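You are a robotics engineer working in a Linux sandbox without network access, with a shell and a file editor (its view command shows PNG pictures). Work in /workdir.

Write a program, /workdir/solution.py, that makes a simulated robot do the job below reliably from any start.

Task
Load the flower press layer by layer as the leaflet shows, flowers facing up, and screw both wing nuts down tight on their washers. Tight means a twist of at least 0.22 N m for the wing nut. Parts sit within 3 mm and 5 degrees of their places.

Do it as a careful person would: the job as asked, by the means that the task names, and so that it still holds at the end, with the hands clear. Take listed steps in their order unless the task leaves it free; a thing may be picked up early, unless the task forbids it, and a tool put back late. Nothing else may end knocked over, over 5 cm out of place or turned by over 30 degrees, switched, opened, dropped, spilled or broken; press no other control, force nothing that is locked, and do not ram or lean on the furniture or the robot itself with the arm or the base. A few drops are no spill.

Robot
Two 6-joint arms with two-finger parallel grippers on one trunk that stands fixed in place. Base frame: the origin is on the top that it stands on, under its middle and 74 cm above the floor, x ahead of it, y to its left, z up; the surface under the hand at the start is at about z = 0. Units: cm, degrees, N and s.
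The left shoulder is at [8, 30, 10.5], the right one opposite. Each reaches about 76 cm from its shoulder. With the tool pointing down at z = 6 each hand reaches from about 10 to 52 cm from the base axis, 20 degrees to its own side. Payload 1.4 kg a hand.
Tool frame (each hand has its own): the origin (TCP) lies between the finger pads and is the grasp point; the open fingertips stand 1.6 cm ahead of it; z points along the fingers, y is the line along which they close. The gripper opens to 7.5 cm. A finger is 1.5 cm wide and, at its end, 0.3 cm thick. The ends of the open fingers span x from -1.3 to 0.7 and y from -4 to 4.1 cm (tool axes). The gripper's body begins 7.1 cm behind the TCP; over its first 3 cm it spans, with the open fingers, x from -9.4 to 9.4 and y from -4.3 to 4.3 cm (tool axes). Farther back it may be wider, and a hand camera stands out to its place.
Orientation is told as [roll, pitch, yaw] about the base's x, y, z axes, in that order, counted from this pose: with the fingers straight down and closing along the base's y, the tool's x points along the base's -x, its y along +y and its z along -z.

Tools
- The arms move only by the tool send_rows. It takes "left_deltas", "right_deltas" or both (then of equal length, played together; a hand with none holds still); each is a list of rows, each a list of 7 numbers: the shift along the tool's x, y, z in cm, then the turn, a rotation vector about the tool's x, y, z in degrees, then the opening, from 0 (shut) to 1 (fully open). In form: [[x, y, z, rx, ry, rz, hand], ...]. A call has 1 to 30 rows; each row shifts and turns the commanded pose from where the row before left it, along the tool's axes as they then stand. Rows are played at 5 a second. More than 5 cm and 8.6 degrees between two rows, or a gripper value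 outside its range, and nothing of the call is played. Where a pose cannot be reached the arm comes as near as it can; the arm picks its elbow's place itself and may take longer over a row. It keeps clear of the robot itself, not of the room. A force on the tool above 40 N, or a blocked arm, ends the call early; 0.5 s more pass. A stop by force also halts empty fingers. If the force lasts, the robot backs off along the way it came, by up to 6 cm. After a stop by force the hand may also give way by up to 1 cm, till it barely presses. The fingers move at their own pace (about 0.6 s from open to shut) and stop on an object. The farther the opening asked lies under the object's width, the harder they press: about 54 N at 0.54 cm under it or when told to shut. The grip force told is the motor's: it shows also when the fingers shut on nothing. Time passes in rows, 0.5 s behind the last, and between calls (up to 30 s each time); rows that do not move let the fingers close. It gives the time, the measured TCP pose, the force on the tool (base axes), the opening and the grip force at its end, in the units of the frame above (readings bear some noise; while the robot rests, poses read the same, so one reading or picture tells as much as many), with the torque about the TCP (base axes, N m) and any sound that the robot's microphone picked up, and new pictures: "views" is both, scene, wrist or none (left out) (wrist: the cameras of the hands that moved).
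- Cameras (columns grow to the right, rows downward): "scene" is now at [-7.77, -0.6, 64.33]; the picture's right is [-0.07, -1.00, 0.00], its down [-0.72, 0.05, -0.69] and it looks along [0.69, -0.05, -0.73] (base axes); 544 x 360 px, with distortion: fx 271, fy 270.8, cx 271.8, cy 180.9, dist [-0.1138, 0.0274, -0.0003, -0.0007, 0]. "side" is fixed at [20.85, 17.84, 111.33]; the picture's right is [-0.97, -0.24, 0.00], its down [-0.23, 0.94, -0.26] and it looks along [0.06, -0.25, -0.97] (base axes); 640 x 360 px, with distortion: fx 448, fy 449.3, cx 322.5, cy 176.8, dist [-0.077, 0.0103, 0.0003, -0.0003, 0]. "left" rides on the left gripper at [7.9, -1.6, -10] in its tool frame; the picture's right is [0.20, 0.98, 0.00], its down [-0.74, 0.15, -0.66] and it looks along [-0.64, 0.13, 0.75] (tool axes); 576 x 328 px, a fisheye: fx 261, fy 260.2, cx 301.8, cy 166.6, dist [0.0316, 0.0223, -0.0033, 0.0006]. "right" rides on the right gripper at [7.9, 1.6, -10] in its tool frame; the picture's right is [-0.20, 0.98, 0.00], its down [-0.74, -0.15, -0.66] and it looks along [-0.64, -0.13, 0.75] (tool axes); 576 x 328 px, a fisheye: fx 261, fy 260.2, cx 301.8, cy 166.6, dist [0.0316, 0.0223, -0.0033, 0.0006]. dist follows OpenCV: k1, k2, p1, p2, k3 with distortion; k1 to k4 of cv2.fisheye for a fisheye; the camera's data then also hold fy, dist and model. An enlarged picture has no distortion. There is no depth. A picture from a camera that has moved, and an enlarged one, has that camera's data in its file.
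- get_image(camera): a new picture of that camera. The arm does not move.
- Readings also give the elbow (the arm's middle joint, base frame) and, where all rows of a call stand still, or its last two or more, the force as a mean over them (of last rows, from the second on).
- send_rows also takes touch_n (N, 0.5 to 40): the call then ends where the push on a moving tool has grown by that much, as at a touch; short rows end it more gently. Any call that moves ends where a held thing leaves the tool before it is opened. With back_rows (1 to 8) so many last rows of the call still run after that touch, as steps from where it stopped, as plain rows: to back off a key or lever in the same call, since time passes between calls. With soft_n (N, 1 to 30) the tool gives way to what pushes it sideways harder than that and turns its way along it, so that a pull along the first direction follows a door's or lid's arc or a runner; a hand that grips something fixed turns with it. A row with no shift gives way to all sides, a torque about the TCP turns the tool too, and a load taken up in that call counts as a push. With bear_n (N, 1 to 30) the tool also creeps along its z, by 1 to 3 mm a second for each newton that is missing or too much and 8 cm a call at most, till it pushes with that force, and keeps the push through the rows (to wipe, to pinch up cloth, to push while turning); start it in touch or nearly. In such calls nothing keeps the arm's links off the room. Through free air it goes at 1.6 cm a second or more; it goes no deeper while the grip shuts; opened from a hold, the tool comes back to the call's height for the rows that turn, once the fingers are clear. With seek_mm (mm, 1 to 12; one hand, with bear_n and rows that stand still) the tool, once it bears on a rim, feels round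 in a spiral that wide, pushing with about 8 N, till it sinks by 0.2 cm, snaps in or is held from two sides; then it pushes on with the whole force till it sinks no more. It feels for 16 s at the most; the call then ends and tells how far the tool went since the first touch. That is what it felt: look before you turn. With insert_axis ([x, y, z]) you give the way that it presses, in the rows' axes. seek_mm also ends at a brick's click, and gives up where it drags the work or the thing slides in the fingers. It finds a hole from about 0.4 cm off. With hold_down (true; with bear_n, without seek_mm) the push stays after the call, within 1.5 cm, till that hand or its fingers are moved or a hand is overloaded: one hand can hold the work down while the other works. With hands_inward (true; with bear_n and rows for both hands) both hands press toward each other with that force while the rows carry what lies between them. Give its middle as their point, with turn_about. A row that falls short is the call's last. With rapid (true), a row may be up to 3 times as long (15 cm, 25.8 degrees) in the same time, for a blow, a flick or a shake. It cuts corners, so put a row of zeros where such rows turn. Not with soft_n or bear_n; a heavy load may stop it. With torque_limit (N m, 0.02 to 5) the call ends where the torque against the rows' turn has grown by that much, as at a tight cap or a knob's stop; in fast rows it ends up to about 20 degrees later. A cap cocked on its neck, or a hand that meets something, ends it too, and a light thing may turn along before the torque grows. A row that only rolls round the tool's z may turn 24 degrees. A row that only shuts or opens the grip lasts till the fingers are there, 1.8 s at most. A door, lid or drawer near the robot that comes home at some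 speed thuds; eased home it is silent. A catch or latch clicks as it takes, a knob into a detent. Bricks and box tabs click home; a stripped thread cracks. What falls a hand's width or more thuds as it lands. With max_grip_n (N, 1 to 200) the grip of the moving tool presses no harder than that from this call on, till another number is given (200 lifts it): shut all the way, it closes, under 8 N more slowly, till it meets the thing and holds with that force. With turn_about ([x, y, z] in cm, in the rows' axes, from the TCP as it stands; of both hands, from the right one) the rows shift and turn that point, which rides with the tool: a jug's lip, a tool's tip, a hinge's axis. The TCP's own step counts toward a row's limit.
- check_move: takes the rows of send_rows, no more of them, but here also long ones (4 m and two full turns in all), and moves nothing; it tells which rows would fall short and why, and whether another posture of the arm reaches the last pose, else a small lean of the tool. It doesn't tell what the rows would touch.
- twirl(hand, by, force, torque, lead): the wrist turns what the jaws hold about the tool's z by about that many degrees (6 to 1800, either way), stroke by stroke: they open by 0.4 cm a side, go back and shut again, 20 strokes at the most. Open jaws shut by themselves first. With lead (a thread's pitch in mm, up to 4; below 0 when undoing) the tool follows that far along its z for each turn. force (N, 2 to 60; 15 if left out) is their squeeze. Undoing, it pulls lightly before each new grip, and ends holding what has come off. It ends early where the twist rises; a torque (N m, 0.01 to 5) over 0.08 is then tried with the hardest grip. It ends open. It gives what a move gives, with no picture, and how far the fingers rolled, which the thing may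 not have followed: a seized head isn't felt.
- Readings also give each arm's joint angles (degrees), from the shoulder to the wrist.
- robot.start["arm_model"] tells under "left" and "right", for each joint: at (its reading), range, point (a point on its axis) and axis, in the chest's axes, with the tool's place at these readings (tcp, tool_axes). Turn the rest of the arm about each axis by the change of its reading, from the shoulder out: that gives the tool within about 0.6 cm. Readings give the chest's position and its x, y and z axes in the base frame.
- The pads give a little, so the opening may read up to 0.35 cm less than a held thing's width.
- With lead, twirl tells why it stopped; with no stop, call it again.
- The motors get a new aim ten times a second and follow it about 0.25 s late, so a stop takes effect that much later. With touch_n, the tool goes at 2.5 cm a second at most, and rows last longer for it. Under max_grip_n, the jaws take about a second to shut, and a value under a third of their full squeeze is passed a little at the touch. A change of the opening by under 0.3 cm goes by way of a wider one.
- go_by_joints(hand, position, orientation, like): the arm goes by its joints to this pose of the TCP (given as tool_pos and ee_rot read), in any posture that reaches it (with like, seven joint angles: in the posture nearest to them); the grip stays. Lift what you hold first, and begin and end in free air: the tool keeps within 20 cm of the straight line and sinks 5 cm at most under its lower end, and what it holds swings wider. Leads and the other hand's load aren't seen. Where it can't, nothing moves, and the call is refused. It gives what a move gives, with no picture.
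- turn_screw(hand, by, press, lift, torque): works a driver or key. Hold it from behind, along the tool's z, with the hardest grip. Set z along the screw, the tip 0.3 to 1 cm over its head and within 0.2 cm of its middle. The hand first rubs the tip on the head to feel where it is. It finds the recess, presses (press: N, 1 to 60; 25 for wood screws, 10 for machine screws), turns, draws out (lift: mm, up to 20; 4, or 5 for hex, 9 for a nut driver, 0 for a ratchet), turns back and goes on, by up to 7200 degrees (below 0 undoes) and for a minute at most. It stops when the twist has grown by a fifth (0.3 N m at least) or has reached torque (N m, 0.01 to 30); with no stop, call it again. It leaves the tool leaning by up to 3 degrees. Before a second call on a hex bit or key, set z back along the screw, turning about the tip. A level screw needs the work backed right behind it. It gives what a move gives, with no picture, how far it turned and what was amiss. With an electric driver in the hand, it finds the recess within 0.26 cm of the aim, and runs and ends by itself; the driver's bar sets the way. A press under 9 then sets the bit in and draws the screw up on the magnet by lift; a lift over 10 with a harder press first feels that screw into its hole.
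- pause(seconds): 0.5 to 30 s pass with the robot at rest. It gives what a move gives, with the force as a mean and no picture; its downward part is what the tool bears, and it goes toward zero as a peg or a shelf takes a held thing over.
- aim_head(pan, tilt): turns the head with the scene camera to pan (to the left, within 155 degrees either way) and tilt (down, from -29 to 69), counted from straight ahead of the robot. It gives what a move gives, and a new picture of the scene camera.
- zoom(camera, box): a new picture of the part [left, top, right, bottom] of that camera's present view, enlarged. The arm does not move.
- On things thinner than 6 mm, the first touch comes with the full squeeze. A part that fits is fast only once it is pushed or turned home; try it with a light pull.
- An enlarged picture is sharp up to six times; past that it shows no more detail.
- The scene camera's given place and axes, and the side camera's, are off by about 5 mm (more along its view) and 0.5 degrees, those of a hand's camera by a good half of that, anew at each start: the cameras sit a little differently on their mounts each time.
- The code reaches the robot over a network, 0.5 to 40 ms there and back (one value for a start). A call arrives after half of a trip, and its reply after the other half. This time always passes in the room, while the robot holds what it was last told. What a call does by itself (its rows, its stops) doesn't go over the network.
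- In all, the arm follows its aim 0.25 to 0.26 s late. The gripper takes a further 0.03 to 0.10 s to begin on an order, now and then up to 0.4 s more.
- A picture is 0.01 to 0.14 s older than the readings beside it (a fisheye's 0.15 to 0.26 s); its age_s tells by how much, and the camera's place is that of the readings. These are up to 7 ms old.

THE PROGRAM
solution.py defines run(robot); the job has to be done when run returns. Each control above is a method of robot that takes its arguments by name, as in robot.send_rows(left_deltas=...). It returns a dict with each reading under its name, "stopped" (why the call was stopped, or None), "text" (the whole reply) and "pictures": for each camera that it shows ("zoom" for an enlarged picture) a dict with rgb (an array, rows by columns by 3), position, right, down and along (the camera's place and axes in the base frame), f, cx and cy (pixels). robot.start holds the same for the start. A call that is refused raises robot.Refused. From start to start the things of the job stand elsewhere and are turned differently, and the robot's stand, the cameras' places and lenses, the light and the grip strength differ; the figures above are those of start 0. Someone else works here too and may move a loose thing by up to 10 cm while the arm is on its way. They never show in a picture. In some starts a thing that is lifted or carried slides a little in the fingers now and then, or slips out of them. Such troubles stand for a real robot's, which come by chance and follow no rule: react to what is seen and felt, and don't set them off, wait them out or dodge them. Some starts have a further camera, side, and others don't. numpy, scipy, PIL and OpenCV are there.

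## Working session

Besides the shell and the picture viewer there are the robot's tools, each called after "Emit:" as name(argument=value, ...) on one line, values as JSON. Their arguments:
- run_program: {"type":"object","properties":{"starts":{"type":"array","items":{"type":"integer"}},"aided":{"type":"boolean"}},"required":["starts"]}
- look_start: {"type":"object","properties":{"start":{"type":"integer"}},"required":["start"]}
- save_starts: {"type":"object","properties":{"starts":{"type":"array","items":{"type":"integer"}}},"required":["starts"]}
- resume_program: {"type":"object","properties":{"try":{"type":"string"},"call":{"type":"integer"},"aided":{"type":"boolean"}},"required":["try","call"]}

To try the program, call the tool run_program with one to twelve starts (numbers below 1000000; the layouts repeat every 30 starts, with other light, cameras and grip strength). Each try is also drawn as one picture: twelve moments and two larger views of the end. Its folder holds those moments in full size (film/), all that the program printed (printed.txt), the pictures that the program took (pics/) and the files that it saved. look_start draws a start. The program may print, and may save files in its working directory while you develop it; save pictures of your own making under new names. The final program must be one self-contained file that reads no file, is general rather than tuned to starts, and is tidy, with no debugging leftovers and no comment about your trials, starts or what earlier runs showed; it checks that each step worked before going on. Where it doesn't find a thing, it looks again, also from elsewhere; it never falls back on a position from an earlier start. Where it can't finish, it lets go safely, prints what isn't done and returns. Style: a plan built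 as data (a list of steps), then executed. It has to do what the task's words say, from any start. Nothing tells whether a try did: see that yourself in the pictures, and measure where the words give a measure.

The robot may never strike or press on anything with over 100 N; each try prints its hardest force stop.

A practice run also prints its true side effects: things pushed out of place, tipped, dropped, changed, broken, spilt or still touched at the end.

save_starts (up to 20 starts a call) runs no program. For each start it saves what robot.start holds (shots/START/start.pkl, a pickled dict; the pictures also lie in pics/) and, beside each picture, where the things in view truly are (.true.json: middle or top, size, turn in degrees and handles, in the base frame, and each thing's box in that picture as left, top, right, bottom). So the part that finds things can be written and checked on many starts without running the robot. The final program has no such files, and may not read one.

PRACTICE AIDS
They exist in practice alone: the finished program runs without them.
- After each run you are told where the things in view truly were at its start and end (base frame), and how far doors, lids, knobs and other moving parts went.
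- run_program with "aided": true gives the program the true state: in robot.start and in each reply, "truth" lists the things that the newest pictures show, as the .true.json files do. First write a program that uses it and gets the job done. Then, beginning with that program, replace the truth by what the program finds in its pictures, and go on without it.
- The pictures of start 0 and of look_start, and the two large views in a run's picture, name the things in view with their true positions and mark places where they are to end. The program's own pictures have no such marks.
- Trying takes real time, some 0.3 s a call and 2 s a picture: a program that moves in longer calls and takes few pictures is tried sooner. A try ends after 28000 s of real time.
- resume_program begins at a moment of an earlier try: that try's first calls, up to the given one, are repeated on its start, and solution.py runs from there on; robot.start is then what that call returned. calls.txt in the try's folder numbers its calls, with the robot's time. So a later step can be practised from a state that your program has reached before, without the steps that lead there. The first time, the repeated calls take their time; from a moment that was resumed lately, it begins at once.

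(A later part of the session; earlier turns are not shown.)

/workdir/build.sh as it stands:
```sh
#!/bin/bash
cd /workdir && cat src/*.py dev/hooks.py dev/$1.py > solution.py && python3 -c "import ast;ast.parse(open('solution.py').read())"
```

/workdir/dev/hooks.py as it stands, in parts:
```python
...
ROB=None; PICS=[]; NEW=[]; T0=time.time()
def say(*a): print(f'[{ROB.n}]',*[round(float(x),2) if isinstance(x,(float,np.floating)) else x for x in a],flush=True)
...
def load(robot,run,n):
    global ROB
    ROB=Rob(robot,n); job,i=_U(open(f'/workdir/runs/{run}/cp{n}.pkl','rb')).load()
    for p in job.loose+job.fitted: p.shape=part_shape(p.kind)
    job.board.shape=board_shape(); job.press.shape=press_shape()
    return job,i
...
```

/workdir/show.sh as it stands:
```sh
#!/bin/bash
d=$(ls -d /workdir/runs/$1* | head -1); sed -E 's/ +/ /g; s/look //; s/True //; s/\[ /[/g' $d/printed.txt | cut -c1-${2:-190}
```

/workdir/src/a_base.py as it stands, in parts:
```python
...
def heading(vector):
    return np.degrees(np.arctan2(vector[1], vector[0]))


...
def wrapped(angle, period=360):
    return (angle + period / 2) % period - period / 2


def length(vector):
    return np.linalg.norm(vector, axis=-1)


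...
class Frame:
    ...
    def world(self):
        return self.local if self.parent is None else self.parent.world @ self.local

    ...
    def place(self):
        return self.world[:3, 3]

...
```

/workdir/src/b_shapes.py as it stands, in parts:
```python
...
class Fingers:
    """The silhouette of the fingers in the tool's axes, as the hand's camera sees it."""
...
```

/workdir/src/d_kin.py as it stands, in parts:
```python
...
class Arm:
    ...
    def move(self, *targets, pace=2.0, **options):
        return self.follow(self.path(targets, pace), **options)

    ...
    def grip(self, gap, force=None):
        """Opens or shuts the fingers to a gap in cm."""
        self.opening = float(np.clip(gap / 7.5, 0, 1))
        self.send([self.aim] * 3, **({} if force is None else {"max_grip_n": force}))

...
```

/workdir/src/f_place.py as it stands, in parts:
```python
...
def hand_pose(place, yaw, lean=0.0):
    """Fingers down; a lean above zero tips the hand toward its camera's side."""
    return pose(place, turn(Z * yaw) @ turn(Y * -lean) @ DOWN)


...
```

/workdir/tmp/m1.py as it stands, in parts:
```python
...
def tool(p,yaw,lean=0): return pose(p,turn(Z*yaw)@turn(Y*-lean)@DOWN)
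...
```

```bash
cd /workdir && ./show.sh 019 | head -24; ls runs/019_start5/pics | head -5; grep -h -A25 '"wing nut"' runs/019_start5/pics/*left.true.json 2>/dev/null | head -5
```

```text
[524] F [2. -0.2 2.2] T [0. 0. -0.21] lag [0. 0.] gap 3.89 yaw 35.6 [34.35 32.66 67.87 77.32 90.05 69.74]
[525] F [0.9 -0.5 0.9] T [-0.04 -0.05 0.01] lag [0.05 -2.05] gap 3.89 yaw 35.7 | 128.0 [7.7, 9.8]
[526] F [-0.6 -0.3 0.1] T [0.07 0.03 0.13] lag [0.16 -3.64] gap 3.89 yaw 35.4 | 128.0 [7.7, 9.8]
[527] F [-3.1 0.9 0.6] T [0.07 0.03 0.2 ] lag [0.21 -4.39] gap 3.89 yaw 34.2 | 127.0 [7.7, 9.8]
[528] F [-4.3 1.9 -0.1] T [0.06 0.03 0.2 ] lag [0.23 -4.36] gap 3.89 yaw 32.2 | 126.0 [7.7, 9.8]
[529] F [-2.4 1.4 -0.2] T [-0.03 0.02 0.13] lag [0.35 -3.85] gap 3.85 yaw 29.8 | 124.0 [7.7, 9.8]
[530] F [-3. 2.1 0.3] T [-0.01 0.02 0.26] lag [0.39 -4.31] gap 3.85 yaw 28.2 | 123.0 [7.7, 9.8]
[531] F [-3.9 1.2 -0.2] T [0.11 0.06 0.22] lag [0.42 -4.38] gap 3.85 yaw 26.3 | 121.0 [7.7, 9.8]
[532] F [-3.1 2.8 -0.4] T [-0.01 0.01 0.18] lag [0.45 -4.35] gap 3.85 yaw 24.3 | 119.0 [7.7, 9.8]
[533] F [-3.1 3.3 1.3] T [-0.01 -0.01 0.22] lag [0.47 -4.53] gap 3.89 yaw 22.5 | 118.0 [7.7, 9.8]
[534] F [-3. 2.4 0.3] T [0.09 0.04 0.22] lag [0.54 -4.56] gap 3.89 yaw 20.6 | 118.0 [7.7, 9.8]
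[535] F [-3. 2.6 0.6] T [0.03 0.06 0.23] lag [0.54 -4.65] gap 3.89 yaw 18.7 | 117.0 [7.7, 9.8]
[536] F [-2. 3.2 0.2] T [-0.04 0.04 0.2 ] lag [0.48 -3.91] gap 3.85 yaw 15.9 | 117.0 [7.7, 9.8]
[537] F [-1.8 1.3 0. ] T [-0.01 0.04 0.1 ] lag [0.51 -3.78] gap 3.85 yaw 13.8 | 117.0 [7.7, 9.8]
[538] STOPPED send_rows stopped in row 4 (left hand): the held thing left the tool; the commanded pose is now the measured one
[538] F [2.8 -1. 2. ] T [-0.02 0.02 -0.02] lag [0.44 -3.12] gap 2.59 yaw 11.0 | 118.0 [7.7, 9.8]
[539] F [-0.3 -0.9 0. ] T [0.07 0.06 0.07] lag [0.5 -4.56] gap 2.55 yaw 10.5 | 118.0 [7.7, 9.8]
[540] F [-1.5 0.1 -0.8] T [0.06 0.05 0.05] lag [0.52 -4.73] gap 2.55 yaw 8.7 | 118.0 [7.7, 9.8]
[541] F [-4.2 2. -0.3] T [0.08 -0.02 0.07] lag [0.56 -4.49] gap 2.52 yaw 6.5 | 118.0 [7.7, 9.9]
[542] F [-3.2 1.5 -0.1] T [0.12 0.02 0.08] lag [0.59 -4.75] gap 2.52 yaw 4.8 | 118.0 [7.7, 9.9]
[543] F [-3.3 1.8 0.4] T [0.05 -0.04 -0.17] lag [0.56 -3.16] gap 2.29 yaw 1.1 | 120.0 [7.7, 9.9]
[544] F [-1.2 0.9 0.5] T [0.1 -0.05 -0.14] lag [0.52 -3.3 ] gap 2.15 yaw -0.8 | 123.0 [7.7, 9.9]
[545] F [-1.1 1.1 -0.8] T [0.06 0.04 -0.01] lag [0.49 -3.5 ] gap 1.55 yaw -2.6 | 125.0 [7.7, 9.9]
[546] STOPPED send_rows stopped in row 1 (left hand): the held thing left the tool; the commanded pose is now the measured one
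581_left.json
581_left.png
582_left.json
582_left.png
583_left.json
```

```bash
cd /workdir && cat > dev/e12.py <<'EOF'
def nut_truth(job,y):
    return min([t for t in ROB.truth if t['name']=='wing nut'],key=lambda t:length(np.array(t['centre'])-job.c-[0,y,9]))
def rd(arm): 
    r=arm.reply; s=arm.side; return 'F',np.array(r[s+'_ft_force']),'Tz',r[s+'_torque'][2],'lag',(arm.aim-arm.angles)[5],'gap',arm.gap,'yaw',round(heading(arm.tool.world[:3,1])-90,1)
def run(robot):
    job,i=load(robot,'018_start5',522); arm=job.arms[0]; part=min(job.loose,key=lambda p:-p.place[2])
    say(*rd(arm), arm.angles, nut_truth(job,7.3) if ROB.truth else '')
    arm.grip(0,200); say(*rd(arm))
    z=part.place[2]; yaw=wrapped(heading(part.world[:3,0])-50,180)+50
    at=lambda yaw,z: job.press.world@hand_pose([0,7.3,z+0.7+Fingers.TIP],yaw)
    for k in range(1,36):
        r=arm.move(at(yaw-4*k,z),pace=1.5,free=False,views='wrist')
        t=nut_truth(job,7.3); say(*rd(arm),'|',t['yaw'],t['foot_top_z'])
        if abs(r['left_torque'][2])>1.5 or 'crack' in r['text'] or r['stopped']: break
EOF
./build.sh e12
```

```text
(no output)
```

Emit:
resume_program(try="018_start5", call=522, aided=true)

```text
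start 5: the program ran to its end; ended at 836 s after 36 calls; force stops 0; side effects: press nut0 is still touched; picture: runs/020_start5/film.png
truly, at the start (base frame, cm): press card middle [30.7, 22.5, 2.8], turned -90.0 degrees; yellow flower sheet middle [38.9, -28.5, 2.8], turned -90.0 degrees; white blotter middle [38.9, 22.5, 2.8], turned -90.0 degrees; press card middle [22.5, -28.5, 2.8], turned -90.0 degrees; blue flower sheet middle [22.5, 22.5, 2.8], turned -90.0 degrees; white blotter middle [47.1, 22.5, 2.8], turned -90.0 degrees; press plate middle [30.7, -28.5, 3.2], turned -90.0 degrees; press washer middle [26.5, 0.0, 2.9], turned -90.0 degrees; press washer middle [26.5, -6.0, 2.9], turned -90.0 degrees; wing nut middle [22.9, 6.4, 2.9], turned 24.0 degrees; wing nut middle [21.0, -8.1, 2.9], turned -61.0 degrees; flower press leaflet middle [63.0, 27.0, 13.3], turned -90.0 degrees; yellow painting shirt middle [62.1, -18.9, 3.8], its own corners (two of the hem, then the upper outer ends) [[64.4, -15.9, 0.5], [63.4, -21.7, 0.5], [65.3, -28.4, 0.5], [57.8, -13.9, 0.5]], the middle of its top edge [61.7, -22.4, 6.4], 18% lying open; washing basket middle [62.7, -20.0, 3.0], turned -90.0 degrees; press base middle [37.5, -3.0, 5.1], turned -90.0 degrees; drawing board middle [34.5, -3.0, 1.5], turned -90.0 degrees
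truly, at the end (base frame, cm): press card middle [37.2, -3.1, 4.4], turned -90.0 degrees; yellow flower sheet middle [37.1, -3.2, 4.7], turned -90.0 degrees; white blotter middle [37.2, -3.0, 5.2], turned -90.0 degrees; press card middle [37.2, -3.2, 5.6], turned -90.0 degrees; blue flower sheet middle [36.9, -2.9, 5.9], turned -90.0 degrees; white blotter middle [37.0, -3.0, 6.3], turned -90.0 degrees; press plate middle [36.7, -3.1, 7.1], turned -90.0 degrees; press washer middle [36.7, 4.2, 7.9], turned -91.0 degrees; press washer middle [36.7, -10.4, 7.8], turned -90.0 degrees; wing nut middle [36.5, 4.2, 9.1], turned 50.0 degrees; wing nut middle [21.0, -8.1, 2.9], turned -61.0 degrees; press base middle [37.1, -3.0, 5.5], turned -90.0 degrees; drawing board middle [34.5, -3.0, 1.5], turned -90.0 degrees; washing basket middle [62.7, -49.0, 3.0], turned -90.0 degrees; blue painting shirt middle [63.3, -50.1, 3.8], its own corners (two of the hem, then the upper outer ends) [[61.0, -53.1, 0.5], [62.0, -47.3, 0.5], [60.1, -40.6, 0.5], [67.6, -55.1, 0.5]], the middle of its top edge [63.7, -46.6, 6.4], 17% lying open; flower press leaflet middle [63.0, 27.0, 13.3], turned -90.0 degrees
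gap 3.85 yaw 37.2 | 128.0 [7.7, 9.9]
[528] F [-2.2  2.5  1.2] Tz 0.22 lag -2.41 gap 3.85 yaw 33.4 | 125.0 [7.7, 9.8]
[529] F [-2.4  2.6  0.1] Tz 0.26 lag -2.79 gap 3.85 yaw 29.7 | 121.0 [7.7, 9.8]
[530] F [-2.5  3.6 -1.3] Tz 0.27 lag -2.46 gap 3.85 yaw 25.4 | 117.0 [7.7, 9.8]
[531] F [-3.3  2.2 -0.3] Tz 0.33 lag -2.77 gap 3.85 yaw 21.8 | 113.0 [7.7, 9.8]
[532] F [-3.4  3.3 -0.5] Tz 0.29 lag -3.07 gap 3.85 yaw 18.1 | 109.0 [7.7, 9.8]
[533] F [-2.8  2.   0.5] Tz 0.37 lag -3.13 gap 3.85 yaw 14.1 | 106.0 [7.7, 9.9]
[534] F [-2.8  1.8  0.1] Tz 0.42 lag -3.44 gap 3.85 yaw 10.4 | 102.0 [7.7, 9.9]
[535] F [-3.9  2.1 -0.2] Tz 0.42 lag -3.57 gap 3.85 yaw 6.6 | 98.0 [7.7, 9.9]
[536] F [-3.7  2.6  0.3] Tz 0.46 lag -3.77 gap 3.85 yaw 2.8 | 94.0 [7.7, 9.8]
[537] F [-4.2  2.7  0.1] Tz 0.53 lag -3.99 gap 3.85 yaw -0.9 | 91.0 [7.7, 9.8]
[538] F [-1.9  1.5 -0.5] Tz 0.54 lag -4.22 gap 3.85 yaw -4.6 | 87.0 [7.7, 9.8]
[539] F [-1.2  1.4  0. ] Tz 0.59 lag -4.51 gap 3.85 yaw -8.3 | 83.0 [7.7, 9.8]
[540] F [-3.5  3.2  0. ] Tz 0.63 lag -4.69 gap 3.85 yaw -12.1 | 80.0 [7.7, 9.8]
[541] F [-4.2  2.6 -0.1] Tz 0.66 lag -4.84 gap 3.85 yaw -15.9 | 76.0 [7.7, 9.8]
[542] F [-4.5  3.6 -0.1] Tz 0.67 lag -5.12 gap 3.85 yaw -19.6 | 72.0 [7.7, 9.8]
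[543] F [-2.8  2.5 -0.5] Tz 0.75 lag -5.35 gap 3.85 yaw -23.4 | 69.0 [7.7, 9.8]
[544] F [-2.6  2.5  0.4] Tz 0.8 lag -5.7 gap 3.85 yaw -27.0 | 65.0 [7.7, 9.8]
[545] F [ 3.6 -1.7  8.4] Tz 0.81 lag -6.08 gap 3.85 yaw -30.6 | 62.0 [7.7, 9.8]
[546] F [ 3.5 -2.8  2.1] Tz 0.85 lag -6.07 gap 3.85 yaw -34.6 | 58.0 [7.7, 9.8]
[547] F [-3.6  2.8  0.2] Tz 0.89 lag -6.34 gap 3.85 yaw -38.3 | 54.0 [7.7, 9.8]
[548] F [-2.5  3.1  0.8] Tz 0.94 lag -6.57 gap 3.85 yaw -42.0 | 51.0 [7.7, 9.8]
[549] F [ 3.8 -3.7  1. ] Tz 0.96 lag -6.93 gap 3.85 yaw -45.6 | 48.0 [7.7, 9.8]
[550] F [ 4.2 -3.   1.1] Tz 1.07 lag -6.93 gap 3.85 yaw -49.6 | 44.0 [7.7, 9.8]
[551] F [ 4.8 -2.8  2.8] Tz 1.04 lag -7.22 gap 3.85 yaw -53.3 | 41.0 [7.7, 9.8]
[552] F [ 2.1 -2.5  5.9] Tz 0.91 lag -6.66 gap 3.85 yaw -57.9 | 40.0 [7.7, 9.8]
[553] F [ 4.5 -3.8  2.7] Tz 0.75 lag -5.33 gap 3.81 yaw -63.4 | 39.0 [7.7, 9.8]
[554] F [ 2.6 -2.   1.3] Tz 0.39 lag -3.47 gap 3.74 yaw -69.5 | 38.0 [7.7, 9.8]
[555] F [ 3.6 -1.8  2.5] Tz 0.4 lag -3.38 gap 3.66 yaw -73.5 | 38.0 [7.7, 9.8]
[556] F [3.6 0.8 1.3] Tz -0.88 lag 3.44 gap 3.11 yaw -84.4 | 40.0 [7.7, 9.8]
[557] F [4.1 0.4 3.5] Tz -0.62 lag 3.53 gap 1.92 yaw -86.7 | 48.0 [7.7, 10.1]
[558] F [3.  0.  2.3] Tz -0.29 lag 0.34 gap 0.93 yaw -89.1 | 50.0 [7.7, 10.4]
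```

```bash
cd /workdir && ./show.sh 020 | head -22
```

```text
[522] F [3.1 -2.1 0.9] Tz -0.03 lag 0.57 gap 5.59 yaw 51.0 [33.56 29.6 72.29 75.74 89.58 84.87] 
[523] grip (0, 200) 3.85 54.8
[523] F [1. -1.3 -0.3] Tz -0.03 lag 0.38 gap 3.85 yaw 51.2
[524] F [-2.6 0.8 0. ] Tz 0.12 lag -2.09 gap 3.85 yaw 48.9 | 140.0 [7.7, 9.8]
[525] F [-3.5 0.1 -0.2] Tz 0.14 lag -2.21 gap 3.85 yaw 45.0 | 136.0 [7.7, 9.8]
[526] F [-2.1 1.8 -0.2] Tz 0.19 lag -2.52 gap 3.85 yaw 41.4 | 132.0 [7.7, 9.8]
[527] F [-2.1 2.6 -0.6] Tz 0.21 lag -2.31 gap 3.85 yaw 37.2 | 128.0 [7.7, 9.9]
[528] F [-2.2 2.5 1.2] Tz 0.22 lag -2.41 gap 3.85 yaw 33.4 | 125.0 [7.7, 9.8]
[529] F [-2.4 2.6 0.1] Tz 0.26 lag -2.79 gap 3.85 yaw 29.7 | 121.0 [7.7, 9.8]
[530] F [-2.5 3.6 -1.3] Tz 0.27 lag -2.46 gap 3.85 yaw 25.4 | 117.0 [7.7, 9.8]
[531] F [-3.3 2.2 -0.3] Tz 0.33 lag -2.77 gap 3.85 yaw 21.8 | 113.0 [7.7, 9.8]
[532] F [-3.4 3.3 -0.5] Tz 0.29 lag -3.07 gap 3.85 yaw 18.1 | 109.0 [7.7, 9.8]
[533] F [-2.8 2. 0.5] Tz 0.37 lag -3.13 gap 3.85 yaw 14.1 | 106.0 [7.7, 9.9]
[534] F [-2.8 1.8 0.1] Tz 0.42 lag -3.44 gap 3.85 yaw 10.4 | 102.0 [7.7, 9.9]
[535] F [-3.9 2.1 -0.2] Tz 0.42 lag -3.57 gap 3.85 yaw 6.6 | 98.0 [7.7, 9.9]
[536] F [-3.7 2.6 0.3] Tz 0.46 lag -3.77 gap 3.85 yaw 2.8 | 94.0 [7.7, 9.8]
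[537] F [-4.2 2.7 0.1] Tz 0.53 lag -3.99 gap 3.85 yaw -0.9 | 91.0 [7.7, 9.8]
[538] F [-1.9 1.5 -0.5] Tz 0.54 lag -4.22 gap 3.85 yaw -4.6 | 87.0 [7.7, 9.8]
[539] F [-1.2 1.4 0. ] Tz 0.59 lag -4.51 gap 3.85 yaw -8.3 | 83.0 [7.7, 9.8]
[540] F [-3.5 3.2 0. ] Tz 0.63 lag -4.69 gap 3.85 yaw -12.1 | 80.0 [7.7, 9.8]
[541] F [-4.2 2.6 -0.1] Tz 0.66 lag -4.84 gap 3.85 yaw -15.9 | 76.0 [7.7, 9.8]
[542] F [-4.5 3.6 -0.1] Tz 0.67 lag -5.12 gap 3.85 yaw -19.6 | 72.0 [7.7, 9.8]
```

```bash
cd /workdir && cat tmp/lib.py | head -40; cat tmp/n5.py | head -50; python3 - <<'EOF'
import json,glob
for s in range(30):
    f=sorted(glob.glob(f'/workdir/shots/{s}/pics/*scene.true.json'))[0]
    T=json.load(open(f)); T=T if isinstance(T,list) else T.get('things',T)
    c=[t for t in T if t['name']=='press base'][0]['centre']
    print(s,c[:2],[(t['centre'],t['yaw'],t.get('tilt'),t['foot_top_z']) for t in T if t['name']=='wing nut'])
EOF
```

```text
import pickle,json,glob,time,sys
for f in sorted(glob.glob('/workdir/src/*.py')): exec(compile(open(f).read(),f,'exec'))
np.set_printoptions(precision=2,suppress=True,linewidth=200)
def rpy(r,p,y): return turn(Z*y)@turn(Y*p)@turn(X*r)@DOWN
def overlay(view,things,others=(),sc=2,gamma=1,mask=True):
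    im=cv2.resize((255*(view.image/255)**gamma).astype(np.uint8),None,fx=sc,fy=sc,interpolation=cv2.INTER_CUBIC)
    if mask:
        cs,_=cv2.findContours(cv2.resize(view.mask,None,fx=sc,fy=sc,interpolation=cv2.INTER_NEAREST),cv2.RETR_LIST,cv2.CHAIN_APPROX_SIMPLE); cv2.drawContours(im,cs,-1,(0,255,255),1)
    for t in traces_of([view],things,others):
        t.snap(2); good=(np.abs(t.misses())<1)&(t.trust>0)
        for u,g in zip((t.at+.5)*sc-.5,good): cv2.circle(im,(int(u[0]*16),int(u[1]*16)),14,(0,200,0) if g else (255,0,0),-1,cv2.LINE_AA,4)
    return im
def sheet(ims,cols,out='/workdir/tmp/a.png'):
    h=max(i.shape[0] for i in ims); w=max(i.shape[1] for i in ims); M=np.zeros(((len(ims)+cols-1)//cols*h,cols*w,3),np.uint8)
    for k,i in enumerate(ims): M[k//cols*h:k//cols*h+i.shape[0],k%cols*w:k%cols*w+i.shape[1]]=i
    cv2.imwrite(out,M[...,::-1])
exec(open('tmp/lib.py').read())
for vs,N in pickle.load(open('tmp/nuts.pkl','rb')):
    for p,P in vs[:4]:
        v=View(p,Frame(P)); n=Thing('nut',part_shape('nut'),N); m=n.middle; n.local=pose(m+[.3,-.3,-1.3]); t=time.time()
        r=match_nut([v],n,[n],True); print(np.array(r),n.middle-m,np.degrees(np.arccos(min(1,n.world[:3,2]@N[:3,2]))).round(1),round(time.time()-t,1),end=' | ')
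    print()
0 [37.5, -13.0] [([25.3, -0.6, 2.9], -54.0, 0, [1.8, 4.0]), ([23.0, -20.3, 2.9], 9.0, 0, [1.8, 4.0])]
1 [37.5, -3.0] [([22.8, 5.5, 2.9], 138.0, 0, [1.8, 4.0]), ([15.5, -16.1, 0.7], -9.0, 90, [-0.5, 2.0])]
2 [37.5, -8.0] [([19.0, -1.4, 2.9], 16.0, 0, [1.8, 4.0]), ([28.6, -17.1, 2.9], -171.0, 0, [1.8, 4.0])]
3 [37.5, -3.0] [([14.3, 0.8, 0.7], -87.0, 90, [-0.5, 2.0]), ([14.2, -11.3, 1.1], -159.0, 0, [0.0, 2.2])]
4 [37.5, -3.0] [([18.6, 8.8, 2.9], -139.0, 0, [1.8, 4.0]), ([28.7, -15.6, 2.9], -40.0, 0, [1.8, 4.0])]
5 [37.5, -3.0] [([22.9, 6.4, 2.9], 24.0, 0, [1.8, 4.0]), ([21.0, -8.1, 2.9], -61.0, 0, [1.8, 4.0])]
6 [37.5, -3.0] [([20.5, 7.0, 2.9], 102.0, 0, [1.8, 4.0]), ([25.3, -16.2, 2.9], 130.0, 0, [1.8, 4.0])]
7 [37.5, -3.0] [([23.9, 5.4, 2.9], 73.0, 0, [1.8, 4.0]), ([13.3, -16.6, 0.6], 113.0, 116, [-0.5, 1.8])]
8 [37.5, -3.0] [([24.0, 8.6, 2.9], 161.0, 0, [1.8, 4.0]), ([29.0, -16.2, 2.9], -4.0, 0, [1.8, 4.0])]
9 [37.5, -3.0] [([26.5, 6.0, 2.9], 0.0, 0, [1.8, 4.0]), ([18.3, -15.4, 2.9], 51.0, 0, [1.8, 4.0])]
10 [37.5, -3.0] [([21.6, 5.6, 2.9], -44.0, 0, [1.8, 4.0]), ([23.8, -11.2, 2.9], -93.0, 0, [1.8, 4.0])]
11 [37.5, -3.0] [([14.0, 8.9, 0.6], 87.0, 116, [-0.5, 1.8]), ([20.7, -12.2, 2.9], 106.0, 0, [1.8, 4.0])]
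12 [37.5, -3.0] [([14.4, 11.9, 0.6], -136.0, 116, [-0.5, 1.8]), ([22.8, -10.8, 2.9], -159.0, 0, [1.8, 4.0])]
13 [37.5, -3.0] [([23.8, 5.1, 2.9], 116.0, 0, [1.8, 4.0]), ([12.9, -14.3, 0.6], 123.0, 116, [-0.5, 1.8])]
14 [37.5, -3.0] [([18.2, 6.4, 2.9], 163.0, 0, [1.8, 4.0]), ([13.6, -8.9, 1.1], 173.0, 0, [0.0, 2.2])]
15 [37.5, 7.0] [([15.1, 16.1, 1.1], 123.0, 0, [0.0, 2.2]), ([13.3, 2.5, 1.1], -146.0, 0, [0.0, 2.2])]
16 [37.5, -3.0] [([28.7, 8.6, 2.9], -7.0, 0, [1.8, 4.0]), ([27.8, -16.2, 2.9], 122.0, 0, [1.8, 4.0])]
17 [37.5, -3.0] [([19.7, 7.8, 2.9], -12.0, 0, [1.8, 4.0]), ([20.7, -12.5, 2.9], -5.0, 0, [1.8, 4.0])]
18 [37.5, -3.0] [([18.5, 2.1, 2.9], -132.0, 0, [1.8, 4.0]), ([12.6, -13.4, 1.1], -103.0, 0, [0.0, 2.2])]
19 [37.5, -13.0] [([21.3, -2.6, 2.9], 73.0, 0, [1.8, 4.0]), ([17.3, -17.6, 1.2], -115.0, 61, [-1.0, 3.4])]
20 [37.5, -3.0] [([15.5, 4.6, 0.7], 131.0, 90, [-0.5, 2.0]), ([19.7, -12.3, 2.9], 71.0, 0, [1.8, 4.0])]
21 [37.5, -3.0] [([26.6, 9.9, 2.9], -157.0, 0, [1.8, 4.0]), ([15.4, -14.7, 1.1], 83.0, 0, [0.0, 2.2])]
22 [37.5, -3.0] [([16.0, 8.0, 1.1], -114.0, 0, [0.0, 2.2]), ([19.5, -9.9, 2.9], -74.0, 0, [1.8, 4.0])]
23 [37.5, -3.0] [([20.4, 10.5, 2.9], -13.0, 0, [1.8, 4.0]), ([21.1, -12.4, 2.9], 38.0, 0, [1.8, 4.0])]
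24 [37.5, -3.0] [([19.9, 9.2, 2.9], -16.0, 0, [1.8, 4.0]), ([15.6, -12.4, 1.1], -27.0, 0, [0.0, 2.2])]
25 [32.5, -8.0] [([11.1, -1.6, 1.1], -56.0, 0, [0.0, 2.2]), ([15.7, -17.1, 2.9], -54.0, 0, [1.8, 4.0])]
26 [37.5, -3.0] [([28.4, 10.8, 2.9], 159.0, 0, [1.8, 4.0]), ([21.8, -16.7, 2.9], 156.0, 0, [1.8, 4.0])]
27 [37.5, -3.0] [([15.8, 7.7, 1.1], 32.0, 0, [0.0, 2.2]), ([13.9, -14.5, 1.1], 168.0, 0, [0.0, 2.2])]
28 [37.5, -3.0] [([21.7, 10.1, 2.9], -158.0, 0, [1.8, 4.0]), ([23.2, -12.9, 2.9], 56.0, 0, [1.8, 4.0])]
29 [37.5, -3.0] [([16.8, 5.1, 1.1], 102.0, 0, [0.0, 2.2]), ([20.7, -7.7, 2.9], 15.0, 0, [1.8, 4.0])]
```

```bash
cd /workdir && ls runs/009_start19 | head -20; ./show.sh 009_start19 | head; python3 - <<'EOF'
import json,glob
f=sorted(glob.glob('/workdir/shots/19/pics/*scene.true.json'))[0]
T=json.load(open(f)); T=T if isinstance(T,list) else T.get('things',T)
print([t for t in T if t['name']=='wing nut'])
EOF
ls runs/009_start19/pics | head -40; cat dev/e5.py
```

```text
calls.txt
film
film.png
log.pkl
pics
printed.txt
solution.py
right mount 0.9831766939163648 [7.67 1.65 -9.74]
 move [0.31 0.12 0.27 0.03 -0.46 -0.02] settled [-0.11 -0.01 0.02 -0.13 0.07 -0.05] 0.9 lag [-0.57 -1.35 -1.36 -0.75 -1.15 -0.94 0.62 1.07 0.99 0.86 0.66 0.83]
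a seen-pred [0.2 0.2 0.16 0.49 -1.08 3.73] 0.83
 move [0.12 0.06 0.06 -0.26 -0.1 -0.04] settled [0. -0.12 -0.12 0.01 0.4 -0.26] 3.6 lag [-0.63 -1.24 -0.76 -0.88 -1.03 -0.65 0.48 0.88 1.15 0.86 0.65 0.75]
b seen-pred [0.04 0.22 -0.07 0.8 -0.45 -0.08] 0.81
 move [0.03 -0.09 0.15 -0.47 -0.16 -0.16] settled [0.06 0. 0.08 0.21 0.02 0.24] 1.0 lag [-0.63 -1.13 -0.93 -0.58 -1.03 -0.65 0.39 0.88 0.9 0.94 0.88 0.55]
c seen-pred [0.02 0.08 -0.14 0.08 0.18 0.15] 0.82
 move [-0.06 0.08 -0.17 -0.21 0.23 0.27] settled [-0.06 0.07 0.02 -0.35 0.15 0.39] 2.8 lag [-0.36 -0.8 -1.35 -0.46 -0.86 -0.65 0.37 0.55 0.67 1.34 0.85 0.5 ]
nut seen-pred [0.18 -0.24 -0.12 -0.85 -0.25 0.1 ] 0.75
 move [-0.13 -0.12 -0.21 -0.16 0.21 -0.48] settled [0.02 0.03 0.04 0.2 -0.27 0.02] 3.7 lag [-0.55 -1. -1.01 -0.8 -0.79 -0.65 0.37 0.25 0.61 0.79 0.85 0.59]
[{'name': 'wing nut', 'centre': [21.3, -2.6, 2.9], 'size': [4.0, 1.5, 2.2], 'yaw': 73.0, 'tilt': 0, 'foot_top_z': [1.8, 4.0], 'box': [259, 222, 277, 232]}, {'name': 'wing nut', 'centre': [17.3, -17.6, 1.2], 'size': [4.0, 1.5, 2.2], 'yaw': -115.0, 'tilt': 61, 'foot_top_z': [-1.0, 3.4], 'box': [331, 232, 346, 246]}]
000_left.json
000_left.png
000_right.json
000_right.png
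000_scene.json
000_scene.png
000_side.json
000_side.png
006_right.json
006_right.png
013_right.json
013_right.png
017_right.json
017_right.png
023_right.json
023_right.png
024_zoom.json
024_zoom.png
031_right.json
031_right.png
032_zoom.json
032_zoom.png
036_right.json
036_right.png
037_zoom.json
037_zoom.png
044_right.json
044_right.png
045_zoom.json
045_zoom.png
052_right.json
052_right.png
053_zoom.json
053_zoom.png
060_left.json
060_left.png
065_left.json
065_left.png
068_left.json
068_left.png
import pickle,time
np.set_printoptions(precision=2,suppress=True,linewidth=200)
def kit():
    th=[Thing('board',board_shape(),pose()),Thing('press',press_shape(),pose())]
    for x,y,t in [(-15,25.5,.4),(-6.8,25.5,.4),(1.4,25.5,.4),(9.6,25.5,.4),(-15,-25.5,.4),(-6.8,-25.5,1.2),(1.4,-25.5,.4)]: th.append(Thing('s',strip_shape(t),pose([x,y,2.6+t/2])))
    for y in(-3,3): th.append(Thing('w',Shape(rims=[(0,0,0,1.1),(0,0,0,.34)]),pose([-11,y,2.99])))
    return th
def run(robot):
    T=robot.start['truth']; c=np.array([t for t in T if t['name']=='press base'][0]['centre']); c[2]=0
    base=Frame(pose(-c)); th=kit(); log=[]
    nuts=sorted([t for t in T if t['name']=='wing nut'],key=lambda t:t['centre'][1])
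    def tool(p,yaw,lean=0): return pose(p,turn(Z*yaw)@turn(Y*-lean)@DOWN)
    for side,nut in zip(('right','left'),nuts):
        a=Arm(robot,side,base); s=a.sign; print(side,'mount',a.find_mount(),a.camera.local[:3,3]); a.regain_step()
        def look(tag,wide=False):
            p=robot.get_image(camera=side)['pictures'][side]; v=a.view(p); g=a.tool.local
            if wide:
                cam=Frame(a.camera.world); v.frame=cam
                for i in range(2):
                    search([v],th,cam,grid(0,0,0,(6,1.2),(6,1.2),(7.2,1.2)),th,3); search([v],th,cam,grid((1.5,.5),(1.5,.5),(1,.5),0,0,0),th,2.5)
                a.tool.local=cam.local@inverse(a.camera.local); v.frame=a.camera
            q=fit([v],th,{a.tool:[1]*3+[3]*3},th,(12,9,7,5,3,2,2)); good=sum(x*y for x,y in q.values())/sum(y for x,y in q.values())
            print(tag,'seen-pred',step_to(a.tool.local,g),round(good,2)); seen=a.tool.local
            if good>.55: a.fix(seen,True)
            else: a.tool.local=g
            log.append((tag,side,p,a.camera.world,a.tool.local,a.gap,nut))
        def go(t,tag):
            a.move(t); e0=step_to(t,a.tool.local); t0=a.reply['clock']; a.settle(t); print('  move',e0,'settled',step_to(t,a.tool.local),round(a.reply['clock']-t0,1),'lag',a.lag.ravel())
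            look(tag,len(a.calibration.angles)==0)
        a.move(tool([-2,s*24,12],-s*90,15)); go(tool([0,s*8,12.5],-s*90,22),'a'); go(tool([-3,s*22,8],-s*90,20),'b'); go(tool([-10,s*12,9],-s*60,0),'c')
        n=np.array(nut['centre'])-c
        for yaw,lean,h in((-s*100,0,4),(-s*40,0,4),(s*10,0,4),(-s*90,25,4.5),(-s*90,-20,5)):
            t=tool(n+[0,0,h+.5],yaw,lean)
            if a.room_at(t)<0: print('skip',yaw,lean,a.room_at(t)); continue
            go(t,'nut'); u=View(robot.start['pictures'][side],a.camera).pixels(n); u=np.clip(u,55,[520,270])
            log.append(('zoom',side,robot.zoom(camera=side,box=[int(u[0]-55),int(u[1]-55),int(u[0]+55),int(u[1]+55)])['pictures']['zoom'],a.camera.world,a.tool.local,a.gap,nut))
        a.move(shifted(a.tool.local,[0,0,4]),tool([-3,s*32,12],0))
    v=View(robot.start['pictures']['scene'],Frame(camera_pose(robot.start['pictures']['scene'])))
    for nut in nuts:
        u=v.pixels(np.array(nut['centre'])); log.append(('szoom','scene',robot.zoom(camera='scene',box=[int(u[0]-45),int(u[1]-30),int(u[0]+45),int(u[1]+30)])['pictures']['zoom'],None,None,None,nut))
    pickle.dump((c,log),open('log.pkl','wb'))
```

```bash
cd /workdir && cat tmp/mont.py; P=runs/009_start19/pics; python3 tmp/mont.py tmp/a.png 5 0.5 $P/024_zoom.png $P/032_zoom.png $P/037_zoom.png $P/045_zoom.png $P/053_zoom.png; python3 -c "
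import cv2;print(cv2.imread('/workdir/tmp/a.png').shape)"
```

```text
import sys, cv2, numpy as np
# usage: mont.py out cols scale files...
out,cols,sc=sys.argv[1],int(sys.argv[2]),float(sys.argv[3])
ims=[cv2.imread(f) for f in sys.argv[4:]]
ims=[cv2.resize(i,None,fx=sc,fy=sc,interpolation=cv2.INTER_CUBIC if sc>1 else cv2.INTER_AREA) for i in ims]
h=max(i.shape[0] for i in ims); w=max(i.shape[1] for i in ims)
rows=(len(ims)+cols-1)//cols
M=np.zeros((rows*h,cols*w,3),np.uint8)
for k,(i,f) in enumerate(zip(ims,sys.argv[4:])):
    M[k//cols*h:k//cols*h+i.shape[0],k%cols*w:k%cols*w+i.shape[1]]=i
    cv2.putText(M,f.split('/')[-1][:-4],(k%cols*w+3,k//cols*h+13),0,.45,(0,0,255),1)
cv2.imwrite(out,M)
(288, 1440, 3)
```

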